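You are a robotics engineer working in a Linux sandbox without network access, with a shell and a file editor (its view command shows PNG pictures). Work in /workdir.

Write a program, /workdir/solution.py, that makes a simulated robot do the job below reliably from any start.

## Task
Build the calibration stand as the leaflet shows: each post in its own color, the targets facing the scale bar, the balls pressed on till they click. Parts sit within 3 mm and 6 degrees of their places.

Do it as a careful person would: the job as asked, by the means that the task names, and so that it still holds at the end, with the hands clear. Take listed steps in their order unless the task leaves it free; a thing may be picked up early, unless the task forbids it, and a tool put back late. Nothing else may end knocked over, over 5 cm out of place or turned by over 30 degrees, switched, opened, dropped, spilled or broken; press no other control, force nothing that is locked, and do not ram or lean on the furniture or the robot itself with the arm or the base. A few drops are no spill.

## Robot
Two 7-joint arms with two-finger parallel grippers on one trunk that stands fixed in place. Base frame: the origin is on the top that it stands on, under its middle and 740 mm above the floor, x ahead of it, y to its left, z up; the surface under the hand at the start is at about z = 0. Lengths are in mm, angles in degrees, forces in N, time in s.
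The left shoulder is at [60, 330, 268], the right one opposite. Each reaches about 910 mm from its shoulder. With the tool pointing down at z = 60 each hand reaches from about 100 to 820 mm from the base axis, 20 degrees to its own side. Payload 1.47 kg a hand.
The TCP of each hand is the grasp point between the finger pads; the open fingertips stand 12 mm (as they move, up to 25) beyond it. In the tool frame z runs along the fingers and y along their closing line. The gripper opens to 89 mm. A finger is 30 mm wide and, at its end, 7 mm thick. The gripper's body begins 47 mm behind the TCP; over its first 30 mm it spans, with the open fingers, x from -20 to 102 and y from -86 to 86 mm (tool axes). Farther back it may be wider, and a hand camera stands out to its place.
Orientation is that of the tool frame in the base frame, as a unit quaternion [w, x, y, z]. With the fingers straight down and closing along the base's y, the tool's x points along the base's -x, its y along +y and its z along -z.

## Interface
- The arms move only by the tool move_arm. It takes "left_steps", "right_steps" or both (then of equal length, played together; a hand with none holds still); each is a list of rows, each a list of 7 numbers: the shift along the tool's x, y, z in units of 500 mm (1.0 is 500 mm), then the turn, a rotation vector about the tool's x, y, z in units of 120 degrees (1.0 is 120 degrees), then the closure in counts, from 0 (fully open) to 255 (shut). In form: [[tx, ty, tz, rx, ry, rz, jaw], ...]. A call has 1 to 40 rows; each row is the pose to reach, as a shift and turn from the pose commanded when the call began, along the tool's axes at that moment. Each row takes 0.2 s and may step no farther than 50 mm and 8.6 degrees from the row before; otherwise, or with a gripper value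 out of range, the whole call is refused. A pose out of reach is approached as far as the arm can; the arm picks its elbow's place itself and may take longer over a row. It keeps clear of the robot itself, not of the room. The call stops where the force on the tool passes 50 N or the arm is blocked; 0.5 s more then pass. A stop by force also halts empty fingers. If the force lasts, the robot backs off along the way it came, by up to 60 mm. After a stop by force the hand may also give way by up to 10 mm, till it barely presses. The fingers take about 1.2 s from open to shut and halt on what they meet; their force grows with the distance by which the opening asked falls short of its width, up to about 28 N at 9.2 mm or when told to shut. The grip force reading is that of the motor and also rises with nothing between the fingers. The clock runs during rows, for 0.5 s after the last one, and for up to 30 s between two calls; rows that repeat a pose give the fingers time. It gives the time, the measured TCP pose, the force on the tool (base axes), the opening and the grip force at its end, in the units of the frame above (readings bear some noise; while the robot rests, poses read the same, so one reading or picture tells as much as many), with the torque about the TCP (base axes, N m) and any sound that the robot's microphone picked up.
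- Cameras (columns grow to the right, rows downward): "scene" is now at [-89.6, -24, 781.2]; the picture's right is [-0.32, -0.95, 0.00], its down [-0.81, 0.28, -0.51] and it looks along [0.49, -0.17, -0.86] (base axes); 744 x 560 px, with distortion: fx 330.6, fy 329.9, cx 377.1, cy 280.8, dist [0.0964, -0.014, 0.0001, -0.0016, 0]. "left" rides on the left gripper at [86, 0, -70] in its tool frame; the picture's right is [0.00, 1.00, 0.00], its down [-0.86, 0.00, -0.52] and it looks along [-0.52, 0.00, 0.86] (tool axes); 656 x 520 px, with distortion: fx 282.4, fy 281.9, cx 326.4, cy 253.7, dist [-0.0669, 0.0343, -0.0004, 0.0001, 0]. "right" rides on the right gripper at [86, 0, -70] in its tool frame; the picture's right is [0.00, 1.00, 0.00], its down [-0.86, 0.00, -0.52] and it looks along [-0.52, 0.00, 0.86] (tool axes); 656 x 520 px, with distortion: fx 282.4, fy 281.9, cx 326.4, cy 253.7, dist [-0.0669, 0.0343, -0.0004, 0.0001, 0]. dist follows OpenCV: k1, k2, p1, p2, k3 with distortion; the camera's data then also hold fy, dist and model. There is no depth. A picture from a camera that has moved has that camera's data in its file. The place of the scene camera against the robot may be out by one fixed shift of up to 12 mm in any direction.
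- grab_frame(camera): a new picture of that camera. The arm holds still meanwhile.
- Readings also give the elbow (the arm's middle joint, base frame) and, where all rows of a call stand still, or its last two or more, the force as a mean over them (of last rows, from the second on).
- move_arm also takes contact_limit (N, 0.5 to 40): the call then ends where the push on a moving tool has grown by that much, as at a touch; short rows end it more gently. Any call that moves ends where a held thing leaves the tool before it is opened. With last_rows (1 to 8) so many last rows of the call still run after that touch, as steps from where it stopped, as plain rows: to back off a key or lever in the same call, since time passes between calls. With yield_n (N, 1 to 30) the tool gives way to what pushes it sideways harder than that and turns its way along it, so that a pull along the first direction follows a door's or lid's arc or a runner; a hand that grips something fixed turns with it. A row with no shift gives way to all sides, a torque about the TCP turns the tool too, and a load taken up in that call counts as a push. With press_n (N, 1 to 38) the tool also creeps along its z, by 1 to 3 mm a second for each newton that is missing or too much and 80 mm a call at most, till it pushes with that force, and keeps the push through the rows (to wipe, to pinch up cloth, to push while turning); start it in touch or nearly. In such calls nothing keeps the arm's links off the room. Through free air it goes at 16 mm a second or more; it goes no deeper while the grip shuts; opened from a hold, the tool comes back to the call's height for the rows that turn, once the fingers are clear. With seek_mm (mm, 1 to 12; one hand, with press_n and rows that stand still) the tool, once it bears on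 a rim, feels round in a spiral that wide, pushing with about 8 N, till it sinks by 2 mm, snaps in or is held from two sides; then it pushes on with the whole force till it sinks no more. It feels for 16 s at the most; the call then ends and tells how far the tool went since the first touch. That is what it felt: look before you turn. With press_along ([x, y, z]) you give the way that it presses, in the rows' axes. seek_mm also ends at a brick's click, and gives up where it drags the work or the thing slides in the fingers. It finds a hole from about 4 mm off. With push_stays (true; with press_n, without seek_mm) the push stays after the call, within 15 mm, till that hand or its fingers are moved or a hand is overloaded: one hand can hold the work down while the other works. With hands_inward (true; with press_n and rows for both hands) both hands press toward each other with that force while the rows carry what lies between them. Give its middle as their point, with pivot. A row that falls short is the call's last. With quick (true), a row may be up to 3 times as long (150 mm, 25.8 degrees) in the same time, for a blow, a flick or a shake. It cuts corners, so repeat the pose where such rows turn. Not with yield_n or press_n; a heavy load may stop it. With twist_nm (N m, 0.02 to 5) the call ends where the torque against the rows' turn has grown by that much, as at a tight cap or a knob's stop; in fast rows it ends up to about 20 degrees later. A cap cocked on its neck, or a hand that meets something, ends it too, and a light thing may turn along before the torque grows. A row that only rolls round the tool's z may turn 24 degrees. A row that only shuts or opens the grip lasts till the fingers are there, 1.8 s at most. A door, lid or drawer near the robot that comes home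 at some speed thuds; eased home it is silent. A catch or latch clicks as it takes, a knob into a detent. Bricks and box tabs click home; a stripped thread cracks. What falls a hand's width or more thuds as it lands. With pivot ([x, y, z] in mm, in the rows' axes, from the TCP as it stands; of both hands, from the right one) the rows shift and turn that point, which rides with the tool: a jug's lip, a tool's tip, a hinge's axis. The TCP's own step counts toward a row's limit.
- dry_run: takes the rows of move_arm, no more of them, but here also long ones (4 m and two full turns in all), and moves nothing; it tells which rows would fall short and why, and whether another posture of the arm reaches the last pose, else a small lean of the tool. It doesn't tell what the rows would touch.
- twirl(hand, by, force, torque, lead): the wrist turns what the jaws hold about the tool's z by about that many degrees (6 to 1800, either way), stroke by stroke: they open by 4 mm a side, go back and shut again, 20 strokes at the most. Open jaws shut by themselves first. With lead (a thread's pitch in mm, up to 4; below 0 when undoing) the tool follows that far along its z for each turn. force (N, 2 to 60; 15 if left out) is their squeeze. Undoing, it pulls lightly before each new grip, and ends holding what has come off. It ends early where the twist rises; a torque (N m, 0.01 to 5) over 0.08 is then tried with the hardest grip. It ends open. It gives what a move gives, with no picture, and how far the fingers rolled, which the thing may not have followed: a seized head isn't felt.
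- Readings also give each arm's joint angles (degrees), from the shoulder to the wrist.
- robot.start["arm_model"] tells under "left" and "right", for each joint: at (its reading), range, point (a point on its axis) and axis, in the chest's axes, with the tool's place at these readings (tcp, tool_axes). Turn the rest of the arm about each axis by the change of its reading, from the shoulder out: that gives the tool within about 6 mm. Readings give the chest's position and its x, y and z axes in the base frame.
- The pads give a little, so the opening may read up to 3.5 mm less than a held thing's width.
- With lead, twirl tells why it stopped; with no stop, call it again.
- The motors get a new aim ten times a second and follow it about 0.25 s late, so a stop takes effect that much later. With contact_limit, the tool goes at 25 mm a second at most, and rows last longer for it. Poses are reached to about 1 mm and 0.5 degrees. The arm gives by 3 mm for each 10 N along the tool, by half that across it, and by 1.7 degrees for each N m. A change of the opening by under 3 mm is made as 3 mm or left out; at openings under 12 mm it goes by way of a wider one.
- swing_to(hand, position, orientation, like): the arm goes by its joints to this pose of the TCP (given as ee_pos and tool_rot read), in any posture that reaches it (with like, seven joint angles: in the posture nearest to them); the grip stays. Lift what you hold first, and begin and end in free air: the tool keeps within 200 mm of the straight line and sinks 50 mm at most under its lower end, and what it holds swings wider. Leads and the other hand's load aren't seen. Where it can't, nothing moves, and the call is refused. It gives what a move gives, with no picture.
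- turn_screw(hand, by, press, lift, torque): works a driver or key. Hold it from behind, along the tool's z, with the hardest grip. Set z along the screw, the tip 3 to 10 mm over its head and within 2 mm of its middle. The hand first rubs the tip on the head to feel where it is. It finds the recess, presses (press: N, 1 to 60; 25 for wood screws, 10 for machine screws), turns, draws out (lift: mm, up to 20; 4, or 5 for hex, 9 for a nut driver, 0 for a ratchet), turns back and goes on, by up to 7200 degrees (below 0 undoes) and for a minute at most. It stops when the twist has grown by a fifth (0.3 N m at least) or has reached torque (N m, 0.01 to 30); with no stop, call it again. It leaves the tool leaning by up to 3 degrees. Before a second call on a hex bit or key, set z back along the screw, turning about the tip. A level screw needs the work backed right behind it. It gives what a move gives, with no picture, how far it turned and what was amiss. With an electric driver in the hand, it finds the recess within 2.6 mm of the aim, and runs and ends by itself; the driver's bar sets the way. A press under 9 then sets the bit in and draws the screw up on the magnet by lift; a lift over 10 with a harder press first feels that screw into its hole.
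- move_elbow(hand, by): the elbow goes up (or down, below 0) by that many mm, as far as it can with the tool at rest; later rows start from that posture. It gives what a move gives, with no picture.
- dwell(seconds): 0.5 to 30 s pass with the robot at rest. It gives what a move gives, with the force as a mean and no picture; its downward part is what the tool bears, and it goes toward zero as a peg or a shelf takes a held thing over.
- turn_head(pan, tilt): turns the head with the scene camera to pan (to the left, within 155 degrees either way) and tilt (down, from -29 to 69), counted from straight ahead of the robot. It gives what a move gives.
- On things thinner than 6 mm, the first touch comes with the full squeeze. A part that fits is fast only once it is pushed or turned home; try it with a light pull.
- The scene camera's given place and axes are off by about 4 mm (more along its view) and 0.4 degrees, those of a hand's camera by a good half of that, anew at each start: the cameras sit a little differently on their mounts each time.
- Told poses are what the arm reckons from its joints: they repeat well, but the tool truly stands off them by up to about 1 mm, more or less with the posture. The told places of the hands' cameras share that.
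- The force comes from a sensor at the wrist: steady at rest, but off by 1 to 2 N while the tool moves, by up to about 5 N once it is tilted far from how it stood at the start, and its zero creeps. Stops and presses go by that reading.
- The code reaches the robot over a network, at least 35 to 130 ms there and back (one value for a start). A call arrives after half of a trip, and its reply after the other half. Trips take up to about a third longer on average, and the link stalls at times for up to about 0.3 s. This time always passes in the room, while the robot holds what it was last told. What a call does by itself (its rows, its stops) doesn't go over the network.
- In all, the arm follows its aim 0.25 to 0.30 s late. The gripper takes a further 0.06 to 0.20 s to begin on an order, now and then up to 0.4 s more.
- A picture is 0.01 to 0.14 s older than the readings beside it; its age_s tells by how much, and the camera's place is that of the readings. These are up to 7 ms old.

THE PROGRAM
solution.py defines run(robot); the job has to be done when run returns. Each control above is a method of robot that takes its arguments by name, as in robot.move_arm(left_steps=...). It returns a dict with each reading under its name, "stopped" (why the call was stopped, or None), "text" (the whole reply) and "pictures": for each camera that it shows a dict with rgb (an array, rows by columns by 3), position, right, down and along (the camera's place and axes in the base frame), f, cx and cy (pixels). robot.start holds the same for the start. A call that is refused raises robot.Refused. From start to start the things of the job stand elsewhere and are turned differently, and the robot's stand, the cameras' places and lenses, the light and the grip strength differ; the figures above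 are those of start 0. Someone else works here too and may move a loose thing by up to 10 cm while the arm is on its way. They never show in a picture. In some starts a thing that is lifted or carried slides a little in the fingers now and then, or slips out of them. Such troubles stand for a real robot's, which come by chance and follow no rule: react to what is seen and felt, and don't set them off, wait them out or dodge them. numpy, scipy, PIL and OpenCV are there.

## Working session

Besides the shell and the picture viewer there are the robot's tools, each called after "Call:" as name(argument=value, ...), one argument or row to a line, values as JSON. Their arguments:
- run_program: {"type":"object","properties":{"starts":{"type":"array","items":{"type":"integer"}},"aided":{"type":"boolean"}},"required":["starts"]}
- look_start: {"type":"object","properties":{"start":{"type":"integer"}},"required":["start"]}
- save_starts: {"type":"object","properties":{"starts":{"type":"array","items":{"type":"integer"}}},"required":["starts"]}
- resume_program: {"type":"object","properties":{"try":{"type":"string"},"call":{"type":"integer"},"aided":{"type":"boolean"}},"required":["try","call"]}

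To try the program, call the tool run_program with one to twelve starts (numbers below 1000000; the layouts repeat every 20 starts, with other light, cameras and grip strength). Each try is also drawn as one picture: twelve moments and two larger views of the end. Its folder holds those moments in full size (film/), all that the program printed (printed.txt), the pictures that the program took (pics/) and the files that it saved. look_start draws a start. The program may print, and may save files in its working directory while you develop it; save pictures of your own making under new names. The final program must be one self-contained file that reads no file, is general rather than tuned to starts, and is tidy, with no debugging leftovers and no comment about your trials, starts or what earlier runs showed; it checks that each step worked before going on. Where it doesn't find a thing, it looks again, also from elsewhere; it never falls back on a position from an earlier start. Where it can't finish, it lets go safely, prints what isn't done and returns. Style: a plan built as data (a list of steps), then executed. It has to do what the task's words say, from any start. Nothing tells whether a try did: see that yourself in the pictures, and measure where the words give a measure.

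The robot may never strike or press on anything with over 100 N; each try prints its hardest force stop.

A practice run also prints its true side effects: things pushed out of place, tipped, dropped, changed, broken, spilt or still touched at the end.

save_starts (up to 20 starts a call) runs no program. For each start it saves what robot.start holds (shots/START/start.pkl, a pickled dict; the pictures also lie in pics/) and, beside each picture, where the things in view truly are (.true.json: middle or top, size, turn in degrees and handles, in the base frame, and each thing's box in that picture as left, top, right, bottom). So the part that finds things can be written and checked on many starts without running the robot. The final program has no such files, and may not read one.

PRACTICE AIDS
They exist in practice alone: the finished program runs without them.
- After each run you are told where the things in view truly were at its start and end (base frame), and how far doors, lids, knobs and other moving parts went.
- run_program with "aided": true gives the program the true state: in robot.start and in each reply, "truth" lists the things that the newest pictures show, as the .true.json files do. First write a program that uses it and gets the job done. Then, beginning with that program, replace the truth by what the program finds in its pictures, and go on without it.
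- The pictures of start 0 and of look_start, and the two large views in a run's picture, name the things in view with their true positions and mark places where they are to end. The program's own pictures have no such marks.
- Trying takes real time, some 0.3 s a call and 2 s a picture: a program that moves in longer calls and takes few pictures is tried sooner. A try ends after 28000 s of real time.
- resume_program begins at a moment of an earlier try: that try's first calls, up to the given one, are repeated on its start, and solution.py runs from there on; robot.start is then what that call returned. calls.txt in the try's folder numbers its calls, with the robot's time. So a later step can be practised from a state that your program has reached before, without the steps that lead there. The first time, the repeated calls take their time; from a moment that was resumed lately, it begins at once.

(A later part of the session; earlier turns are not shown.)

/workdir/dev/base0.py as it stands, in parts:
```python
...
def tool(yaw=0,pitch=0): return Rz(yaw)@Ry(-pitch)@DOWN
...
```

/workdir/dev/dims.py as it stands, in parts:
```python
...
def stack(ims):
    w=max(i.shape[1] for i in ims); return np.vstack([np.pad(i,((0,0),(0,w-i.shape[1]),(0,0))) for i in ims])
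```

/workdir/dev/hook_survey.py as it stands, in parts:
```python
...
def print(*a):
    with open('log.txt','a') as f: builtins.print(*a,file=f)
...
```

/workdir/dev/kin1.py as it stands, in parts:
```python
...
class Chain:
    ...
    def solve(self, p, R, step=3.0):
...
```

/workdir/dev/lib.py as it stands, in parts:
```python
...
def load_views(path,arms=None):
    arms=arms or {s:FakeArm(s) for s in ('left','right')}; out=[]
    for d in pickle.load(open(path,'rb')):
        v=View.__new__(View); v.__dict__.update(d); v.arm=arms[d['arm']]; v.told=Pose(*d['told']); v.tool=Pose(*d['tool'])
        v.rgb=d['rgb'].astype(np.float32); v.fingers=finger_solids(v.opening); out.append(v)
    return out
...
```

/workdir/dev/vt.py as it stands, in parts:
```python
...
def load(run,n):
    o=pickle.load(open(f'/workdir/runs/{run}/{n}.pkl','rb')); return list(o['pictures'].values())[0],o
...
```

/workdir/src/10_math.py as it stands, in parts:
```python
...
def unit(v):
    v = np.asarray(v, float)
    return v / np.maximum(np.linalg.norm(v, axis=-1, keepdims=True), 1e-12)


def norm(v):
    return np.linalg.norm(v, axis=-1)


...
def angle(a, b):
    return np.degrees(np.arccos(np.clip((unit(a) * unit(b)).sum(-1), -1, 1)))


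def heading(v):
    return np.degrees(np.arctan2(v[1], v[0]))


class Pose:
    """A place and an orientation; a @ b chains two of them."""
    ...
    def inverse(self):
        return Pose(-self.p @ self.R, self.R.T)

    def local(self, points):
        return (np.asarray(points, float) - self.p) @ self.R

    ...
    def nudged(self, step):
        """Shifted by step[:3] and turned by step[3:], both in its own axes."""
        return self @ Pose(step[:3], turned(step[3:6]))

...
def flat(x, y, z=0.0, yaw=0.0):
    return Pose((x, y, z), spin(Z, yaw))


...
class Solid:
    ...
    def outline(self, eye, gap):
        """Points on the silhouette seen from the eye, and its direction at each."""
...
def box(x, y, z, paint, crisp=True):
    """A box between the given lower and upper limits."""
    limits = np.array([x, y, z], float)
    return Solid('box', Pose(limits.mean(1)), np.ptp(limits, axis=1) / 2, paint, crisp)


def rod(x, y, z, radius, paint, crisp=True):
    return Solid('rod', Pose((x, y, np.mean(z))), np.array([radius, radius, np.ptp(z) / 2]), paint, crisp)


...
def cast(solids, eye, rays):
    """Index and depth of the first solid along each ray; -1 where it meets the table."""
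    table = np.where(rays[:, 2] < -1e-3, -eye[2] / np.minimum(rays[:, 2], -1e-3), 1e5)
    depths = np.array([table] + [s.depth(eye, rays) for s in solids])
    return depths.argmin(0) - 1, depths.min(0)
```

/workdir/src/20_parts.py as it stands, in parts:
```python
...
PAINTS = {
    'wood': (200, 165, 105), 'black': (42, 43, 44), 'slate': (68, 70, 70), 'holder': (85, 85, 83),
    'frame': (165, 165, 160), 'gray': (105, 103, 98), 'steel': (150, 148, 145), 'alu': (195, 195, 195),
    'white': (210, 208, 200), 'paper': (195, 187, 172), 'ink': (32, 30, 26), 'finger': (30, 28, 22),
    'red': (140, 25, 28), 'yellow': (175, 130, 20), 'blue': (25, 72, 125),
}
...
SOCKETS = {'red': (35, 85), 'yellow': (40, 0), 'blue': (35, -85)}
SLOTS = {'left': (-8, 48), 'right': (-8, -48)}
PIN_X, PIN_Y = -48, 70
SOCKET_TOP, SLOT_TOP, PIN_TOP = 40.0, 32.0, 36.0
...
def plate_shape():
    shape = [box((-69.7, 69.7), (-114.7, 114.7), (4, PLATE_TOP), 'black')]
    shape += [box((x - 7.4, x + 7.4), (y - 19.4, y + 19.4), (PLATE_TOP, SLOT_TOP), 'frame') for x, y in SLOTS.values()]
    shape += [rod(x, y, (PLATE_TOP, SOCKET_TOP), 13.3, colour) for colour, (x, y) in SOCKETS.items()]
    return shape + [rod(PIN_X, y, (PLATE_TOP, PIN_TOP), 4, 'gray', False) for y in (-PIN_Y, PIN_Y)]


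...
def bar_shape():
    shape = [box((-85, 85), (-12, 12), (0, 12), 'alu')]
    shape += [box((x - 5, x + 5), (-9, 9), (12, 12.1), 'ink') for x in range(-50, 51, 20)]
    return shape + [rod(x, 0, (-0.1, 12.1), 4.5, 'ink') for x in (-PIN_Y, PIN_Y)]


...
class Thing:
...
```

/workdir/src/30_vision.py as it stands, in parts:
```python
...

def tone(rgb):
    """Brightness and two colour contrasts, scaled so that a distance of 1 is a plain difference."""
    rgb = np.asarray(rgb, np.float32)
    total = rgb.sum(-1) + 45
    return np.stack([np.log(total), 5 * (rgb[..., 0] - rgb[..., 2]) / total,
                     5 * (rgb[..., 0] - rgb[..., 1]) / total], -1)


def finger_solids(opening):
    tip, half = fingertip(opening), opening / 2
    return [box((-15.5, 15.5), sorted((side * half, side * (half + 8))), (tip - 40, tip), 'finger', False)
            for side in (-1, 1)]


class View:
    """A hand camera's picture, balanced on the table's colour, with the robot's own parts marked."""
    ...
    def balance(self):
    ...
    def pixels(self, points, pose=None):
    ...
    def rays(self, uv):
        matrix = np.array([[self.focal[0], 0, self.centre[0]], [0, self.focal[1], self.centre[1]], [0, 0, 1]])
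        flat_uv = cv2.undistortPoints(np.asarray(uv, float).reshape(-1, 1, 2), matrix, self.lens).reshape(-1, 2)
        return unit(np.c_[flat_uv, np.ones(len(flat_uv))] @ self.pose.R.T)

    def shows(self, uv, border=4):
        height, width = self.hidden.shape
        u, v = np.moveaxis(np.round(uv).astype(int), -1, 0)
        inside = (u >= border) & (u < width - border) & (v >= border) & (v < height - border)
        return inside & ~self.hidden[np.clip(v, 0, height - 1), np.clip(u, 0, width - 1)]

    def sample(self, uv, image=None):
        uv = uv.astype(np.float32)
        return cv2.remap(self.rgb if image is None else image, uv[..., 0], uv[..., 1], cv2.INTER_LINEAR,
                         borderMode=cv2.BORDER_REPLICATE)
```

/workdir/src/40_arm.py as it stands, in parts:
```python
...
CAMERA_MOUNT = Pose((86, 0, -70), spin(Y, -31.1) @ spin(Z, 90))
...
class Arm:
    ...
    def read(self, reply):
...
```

View /workdir/v/a.png

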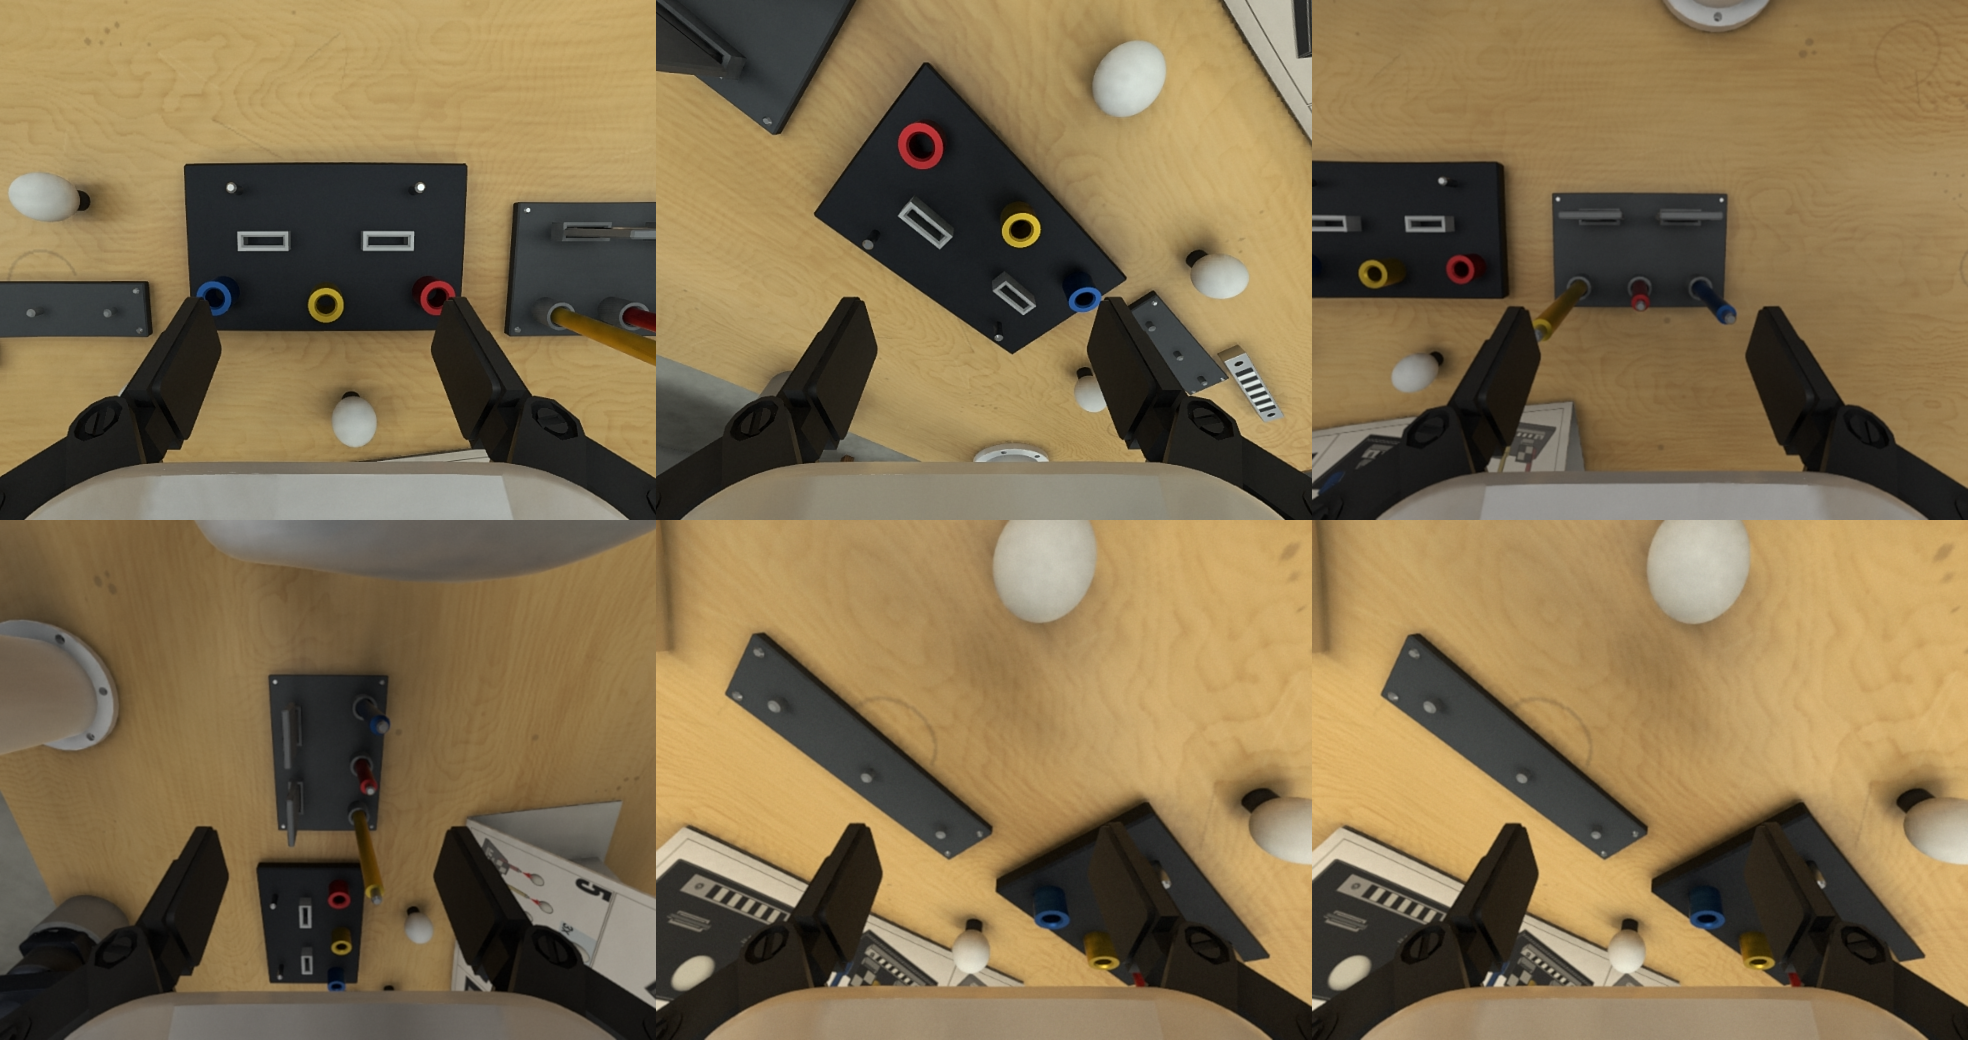

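```bash
cd /workdir && cat > src/32_fit.py <<'E'


# ---------------------------------------------------------------- fitting shapes to pictures

def in_line(solids, eye, own):
    """Those solids that may lie before or behind the own ones, seen from the eye."""
    centres = np.array([s.pose.p for s in own])
    middle = centres.mean(0)
    size = (norm(centres - middle) + [norm(s.half) for s in own]).max() + 15

    def cone(centre, radius):
        return 180 if radius > norm(centre - eye) else np.degrees(np.arcsin(radius / norm(centre - eye)))

    return [s for s in solids
            if angle(s.pose.p - eye, middle - eye) < cone(middle, size) + cone(s.pose.p, norm(s.half))]


def paints_of(solids):
    return np.array([PAINTS[s.paint] for s in solids] + [PAINTS['wood']], np.float32)


def find_edges(view, own, others, reach):
    """Samples the outlines of the own solids and seeks the true edge within reach (mm) of each sample.

    Gives the samples, their outward normals in the picture, the offsets in pixels and how plain each edge is.
    """
    eye = view.pose.p
    scale = view.focal[0] / norm(own[0].pose.p - eye)
    solids = own + in_line(others + [s.moved(view.tool) for s in view.fingers], eye, own)
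    traced = [s.outline(eye, 2.5 / scale) if s.crisp else (np.zeros((0, 3)),) * 2 for s in own]
    owner = np.repeat(np.arange(len(own)), [len(t[0]) for t in traced])
    points, ways = (np.vstack(column) for column in zip(*traced))
    uv = view.pixels(points)
    tangent = unit(view.pixels(points + 0.1 * ways) - uv)
    keep = view.shows(uv) & (unit(view.pose.local(points))[:, 2] > 0.4)
    points, uv, tangent, owner = points[keep], uv[keep], tangent[keep], owner[keep]
    if not len(points):
        return None
    normal = tangent[:, ::-1] * [1, -1]
    probes = uv + np.array([-1.6, -0.3, 0.3, 1.6])[:, None, None] * normal
    hits = cast(solids, eye, view.rays(probes))[0].reshape(4, -1)
    side = (hits[1] == owner) * 1.0 - (hits[2] == owner)
    paints = paints_of(solids)
    contrast = paints[hits[2]] - paints[hits[1]]
    keep = (side != 0) & (hits[0] == hits[1]) & (hits[2] == hits[3]) & (norm(contrast) > 30)
    nearer = cast(solids, eye, unit(points - eye))[1] < norm(points - eye) - 4
    keep &= ~nearer
    if not keep.any():
        return None
    points, uv, tangent = points[keep], uv[keep], tangent[keep]
    normal, contrast = (a[keep] * side[keep, None] for a in (normal, contrast))
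    span = np.clip(reach * scale, 1.5, 40)
    steps = np.arange(-span - 1.5, span + 1.51, 0.5)
    line = uv[:, None] + steps[:, None] * normal[:, None]
    profile = sum(view.sample(line + a * tangent[:, None]) for a in (-0.8, 0, 0.8)) / 3
    profile = (profile * unit(contrast)[:, None]).sum(-1)
    rise, steps = profile[:, 4:] - profile[:, :-4], steps[2:-2]
    rise = rise / np.minimum(norm(contrast), 100)[:, None]
    peaks = (rise[:, 1:-1] >= rise[:, :-2]) & (rise[:, 1:-1] >= rise[:, 2:])
    best = 1 + (np.minimum(rise[:, 1:-1], 0.6) * peaks / (1 + (steps[1:-1] / span) ** 2)).argmax(1)
    before, top, after = (rise[np.arange(len(best)), best + k] for k in (-1, 0, 1))
    offset = steps[best] + 0.25 * np.clip((before - after) / np.minimum(before - 2 * top + after, -1e-6), -1, 1)
    plain = np.clip((top - 0.08) / 0.3, 0, 1) * peaks[np.arange(len(best)), best - 1]
    return points, normal, offset, plain


@dataclass
class Match:
    """A fitted pose, the number of outline samples in sight, and the share of them that lie on an edge."""
    pose: Pose
    seen: int = 0
    share: float = 0.0


def fit(thing, views, others, spread, reaches=(6, 4, 2.5, 1.5, 1), pose=None, frame=None, calibrate=False):
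    """Moves a thing's outlines onto the edges in some views.

    spread tells how far it may be off, as shifts and turns in the frame (by default upright, at its middle).
    With calibrate the error of the camera, which is the same in all these views, is worked out as well.
    """
    pose = pose or thing.pose
    frame = frame or Pose(pose(thing.shape[0].pose.p))
    inside, arm = frame.inverse() @ pose, views[0].arm
    spreads = np.r_[spread, CAMERA_SPREAD if calibrate else np.full(6, 1e-4), np.tile(VIEW_SPREAD, len(views))]
    if len(views) == 1:
        spreads[12:18] = 1e-4
    state, match = np.r_[np.zeros(6), arm.camera_error * calibrate, np.zeros(7 * len(views))], Match(pose)
    for reach in reaches:
        moved, blocks = frame.nudged(state), []
        for i, view in enumerate(views):
            found = find_edges(view, thing.solids(moved @ inside), others, reach)
            if found is None:
                continue
            points, normal, offset, plain = found
            uv, own = view.pixels(points), slice(12 + 7 * i, 19 + 7 * i)
            slope = np.stack([((view.pixels(points + 0.05 * axis) - uv) * normal).sum(1) / 0.05 for axis in EYE], 1)
            effect = np.zeros((len(points), len(state)))
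            for columns, about, sign in ((slice(0, 6), moved, 1), (slice(6, 12), view.pose, -1)):
                along = sign * slope @ about.R
                effect[:, columns] = np.c_[along, np.radians(np.cross(about.local(points), along))]
            effect[:, own] = np.c_[effect[:, 6:12], np.ones(len(points))]
            blocks.append((effect, offset - effect[:, own] @ state[own], plain,
                           np.full(len(points), min(1, 150 / len(points))), reach * norm(slope)))
        if not blocks:
            return Match(pose)
        effect, offset, plain, thinning, span = (np.concatenate(column) for column in zip(*blocks))
        step = np.zeros(len(state))
        for width in (1.0, 0.6, 0.4, 0.3, 0.25):
            weight = plain * thinning / (1 + ((offset - effect @ step) / np.maximum(width * span, 0.5)) ** 2) ** 2
            weighted = effect.T * weight / 0.7 ** 2
            step = np.linalg.solve(weighted @ effect + np.diag(spreads ** -2.0), weighted @ offset - state / spreads ** 2)
        state += step
        if calibrate:
            arm.camera_error = state[6:12].copy()
        on_edge = (np.abs(offset - effect @ step) < 1.2) & (plain > 0.15)
        match = Match(frame.nudged(state) @ inside, len(offset), on_edge.mean())
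    return match
E
python3 - <<'E'
import re
s=open('/workdir/src/30_vision.py').read()
s=s.replace('''def tone(rgb):''','''# How far a camera may sit off its given place, and a single view off that; last, an outline's bloom in pixels.
CAMERA_SPREAD = (2.5, 2.5, 2.5, 0.3, 0.3, 0.3)
VIEW_SPREAD = (0.5, 0.5, 0.5, 0.06, 0.06, 0.06, 0.25)


def tone(rgb):''',1)
open('/workdir/src/30_vision.py','w').write(s)
s=open('/workdir/src/20_parts.py').read()
s=s.replace("""    return shape + [rod(PIN_X, y,""","""    shape += [box((x - 4, x + 4), (y - 16, y + 16), (SLOT_TOP, SLOT_TOP + 0.1), 'ink', False) for x, y in SLOTS.values()]
    shape += [rod(x, y, (SOCKET_TOP, SOCKET_TOP + 0.1), 8, 'ink', False) for x, y in SOCKETS.values()]
    return shape + [rod(PIN_X, y,""")
s=s.replace("rod(x, 0, (-0.1, 12.1), 4.5, 'ink')","rod(x, 0, (-0.1, 12.1), 4.5, 'ink', False)")
open('/workdir/src/20_parts.py','w').write(s)
E
cat >> dev/lib.py <<'E'
def old_view(run,name,arms):
    o=pickle.load(open(f'/workdir/runs/{run}/{name}.pkl','rb')); side,p=list(o['pictures'].items())[0]
    v=View.__new__(View); v.arm=arms[side]
    U,_,Vt=np.linalg.svd(np.array([p['right'],p['down'],p['along']]).T); v.told=Pose(p['position'],U@Vt)
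    v.focal=np.array([p['f'],p['fy']]); v.centre=np.array([p['cx'],p['cy']]); v.lens=np.array(p['dist'],float); v.rgb=p['rgb'].astype(np.float32)
    v.tool=v.told@CAMERA_MOUNT.inverse(); v.opening=88.9; v.fingers=finger_solids(88.9)
    v.hidden=np.zeros(v.rgb.shape[:2],bool); v.hidden[440:]=True; v.hidden[370:,:200]=True; v.hidden[370:,450:]=True; v.balance(); v.o=o
    return v
def overlay(v,own,others=(),s=2,pad=12,reach=1.5,size=None):
    f=find_edges(v,own,list(others),reach)
    if f is None: return np.zeros((10,10,3),np.uint8)
    P,n,off,plain=f; uv=v.pixels(P)
    allp=v.pixels(np.vstack([q.outline(v.pose.p,3)[0] for q in own]))
    lo=np.clip(allp.min(0).astype(int)-pad,0,[600,480]); hi=np.clip(allp.max(0).astype(int)+pad,lo+10,[656,520])
    if size: s=size/max(hi-lo)
    im=cv2.resize((255*np.clip(v.rgb[lo[1]:hi[1],lo[0]:hi[0],::-1]/255,0,1)**.75).astype(np.uint8),None,fx=s,fy=s,interpolation=cv2.INTER_CUBIC)
    for a,o,p in zip(((uv-lo+.5)*s-.5).round().astype(int),off,plain):
        cv2.circle(im,tuple(int(b) for b in a),1,(0,255,0) if abs(o)<1.2 and p>.15 else (0,0,255),-1)
    return im
def truth(start):
    out=[]
    for f in glob.glob(f'/workdir/shots/{start%20}/pics/*.true.json'):
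        for t in json.load(open(f))['things']:
            if not any(t['name']==o['name'] and t['centre']==o['centre'] for o in out): out.append(t)
    return out
E
cat > dev/t_cal.py <<'E'
exec(open('/workdir/dev/lib.py').read())
for mode in ('told','tool'):
  print(mode)
  for st in (1,2,3,10,12,14,17,18):
    V=load_views(f'runs/006_start{st}/views.pkl')[2:]
    if mode=='tool':
        for v in V: v.told=v.tool@CAMERA_MOUNT
    T=truth(st); c=[t for t in T if 'plate' in t['name']][0]['centre']
    plate=Thing('plate','plate',plate_shape(),flat(c[0]+2,c[1]-2,0,1))
    out=[]
    for side in ('left','right'):
        vs=[v for v in V if v.arm.side==side]; t=time.time()
        m=fit(plate,vs,[],(5,5,.01,.01,.01,3),reaches=(8,5,3,2,2),calibrate=True)
        singles=np.array([fit(plate,[v],[],(5,5,5,.01,.01,3),pose=m.pose,reaches=(3,2)).pose.p-m.pose.p for v in vs])
        out.append(f'{m.pose.p[:2]-c[:2]} {heading(m.pose.R[:,0]):.2f} {m.seen} {m.share:.2f} {vs[0].arm.camera_error} sd {singles.std(0)}')
    print(st,*out,round(time.time()-t,2))
E
python3 dev/t_cal.py
```

```text
told
1 [ 1.44 -1.41] 0.06 811 0.81 [ 0.14 -0.63 -5.24 -0.03  0.08 -0.08] sd [0.46 1.1  0.2 ] [-0.48  1.18] 0.15 831 0.78 [ 1.84 -1.39 -4.25 -0.08 -0.05 -0.06] sd [0.19 0.5  0.53] 0.15
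2 [-1.06  0.95] -0.00 741 0.83 [ 0.1  -1.08 -2.17 -0.03  0.11 -0.02] sd [0.23 0.62 0.4 ] [-0.53  0.6 ] 0.08 816 0.85 [ 0.31 -0.97  1.53  0.11  0.01 -0.1 ] sd [0.02 0.13 0.2 ] 0.18
3 [-0.14 -0.09] 0.05 686 0.80 [ 1.49 -0.13  0.28 -0.33  0.08 -0.02] sd [0.23 0.28 0.24] [-0.41 -0.64] -0.02 934 0.84 [ 0.81 -1.35  0.56 -0.22  0.1  -0.  ] sd [0.29 0.49 0.39] 0.16
10 [ 0.09 -0.43] 0.01 809 0.85 [ 0.98  1.04  0.71 -0.27  0.08 -0.11] sd [0.29 0.66 0.25] [-0.89  0.65] 0.04 754 0.81 [ 1.25 -0.81  1.47 -0.06  0.16 -0.02] sd [0.12 0.16 0.31] 0.17
12 [0.11 0.62] 0.09 809 0.86 [ 0.51 -1.46 -0.28 -0.09  0.32  0.04] sd [0.28 0.18 0.69] [1.19 1.2 ] 0.01 640 0.80 [ 1.    1.32 -2.73 -0.09 -0.07 -0.12] sd [0.66 0.75 1.19] 0.13
14 [ 0.7  -1.58] -0.01 851 0.83 [ 0.31 -0.62 -0.99 -0.35 -0.24  0.09] sd [0.19 0.39 0.26] [-0.79  1.25] -0.05 776 0.84 [ 1.58 -2.04 -0.97 -0.16  0.09 -0.01] sd [0.25 0.72 0.63] 0.14
17 [-0.4   0.37] -0.06 724 0.86 [ 0.7   0.63  2.02 -0.27 -0.19 -0.13] sd [0.28 0.8  0.49] [0.66 0.2 ] -0.00 741 0.83 [ 0.22  0.49 -3.42  0.09  0.05  0.1 ] sd [0.43 0.28 0.74] 0.16
18 [ 0.55 -1.2 ] 0.09 685 0.79 [ 0.46  0.58 -0.18 -0.21 -0.01  0.11] sd [0.29 0.09 0.4 ] [ 0.75 -0.18] -0.04 935 0.78 [ 1.52 -1.58  1.36 -0.28 -0.06 -0.12] sd [0.4  0.96 1.09] 0.18
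tool
1 [ 0.98 -0.85] 0.04 811 0.81 [ 0.08  0.05 -5.55 -0.08  0.04  0.02] sd [0.41 1.06 0.49] [0.   0.72] 0.13 833 0.78 [ 1.76 -0.95 -4.41 -0.12 -0.09 -0.02] sd [0.35 0.63 0.63] 0.16
2 [-0.86 -0.3 ] -0.06 741 0.83 [ 0.19 -0.9  -2.5  -0.09  0.12  0.01] sd [0.21 0.46 0.33] [-1.09  0.86] 0.13 816 0.85 [-0.14 -0.56  1.28  0.07  0.06 -0.14] sd [0.15 0.32 0.11] 0.16
3 [ 0.63 -0.82] 0.09 686 0.80 [ 1.35  0.6  -0.68 -0.35  0.05  0.04] sd [0.3  0.24 0.3 ] [-0.04  0.19] -0.07 934 0.84 [ 1.18 -1.27  0.31 -0.29 -0.03  0.14] sd [0.29 0.47 0.42] 0.17
10 [-0.29 -0.03] 0.08 809 0.85 [ 0.82  1.59  0.19 -0.29  0.06 -0.08] sd [0.24 0.7  0.3 ] [-0.61  0.75] 0.13 754 0.83 [ 1.15 -0.01  1.54 -0.06  0.15 -0.05] sd [0.12 0.23 0.42] 0.2
12 [-0.05 -0.24] 0.00 809 0.86 [ 0.84 -0.77  0.1  -0.1   0.26  0.12] sd [0.16 0.11 0.36] [-0.26  1.14] 0.01 640 0.80 [ 1.31  1.92 -2.63 -0.11 -0.08 -0.07] sd [0.53 0.65 0.97] 0.12
14 [ 0.09 -0.98] 0.02 851 0.83 [ 0.56 -0.46 -1.26 -0.38 -0.29  0.1 ] sd [0.26 0.67 0.08] [-1.    0.35] -0.08 781 0.77 [ 2.19 -1.16 -1.97 -0.16 -0.06 -0.02] sd [0.18 1.38 0.41] 0.18
17 [-0.35 -0.62] -0.16 724 0.85 [ 0.68  1.02  1.56 -0.3  -0.2  -0.08] sd [0.26 0.55 0.7 ] [0.11 0.42] 0.02 741 0.82 [ 0.09  0.61 -3.98 -0.    0.06  0.04] sd [0.47 0.25 0.64] 0.14
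18 [ 0.87 -0.74] 0.07 685 0.79 [ 0.32  1.09 -0.66 -0.24  0.02  0.1 ] sd [0.23 0.11 0.42] [-0.27 -0.36] 0.00 935 0.79 [ 1.3  -1.37  1.45 -0.29  0.03 -0.19] sd [0.4  1.07 0.79] 0.19
```

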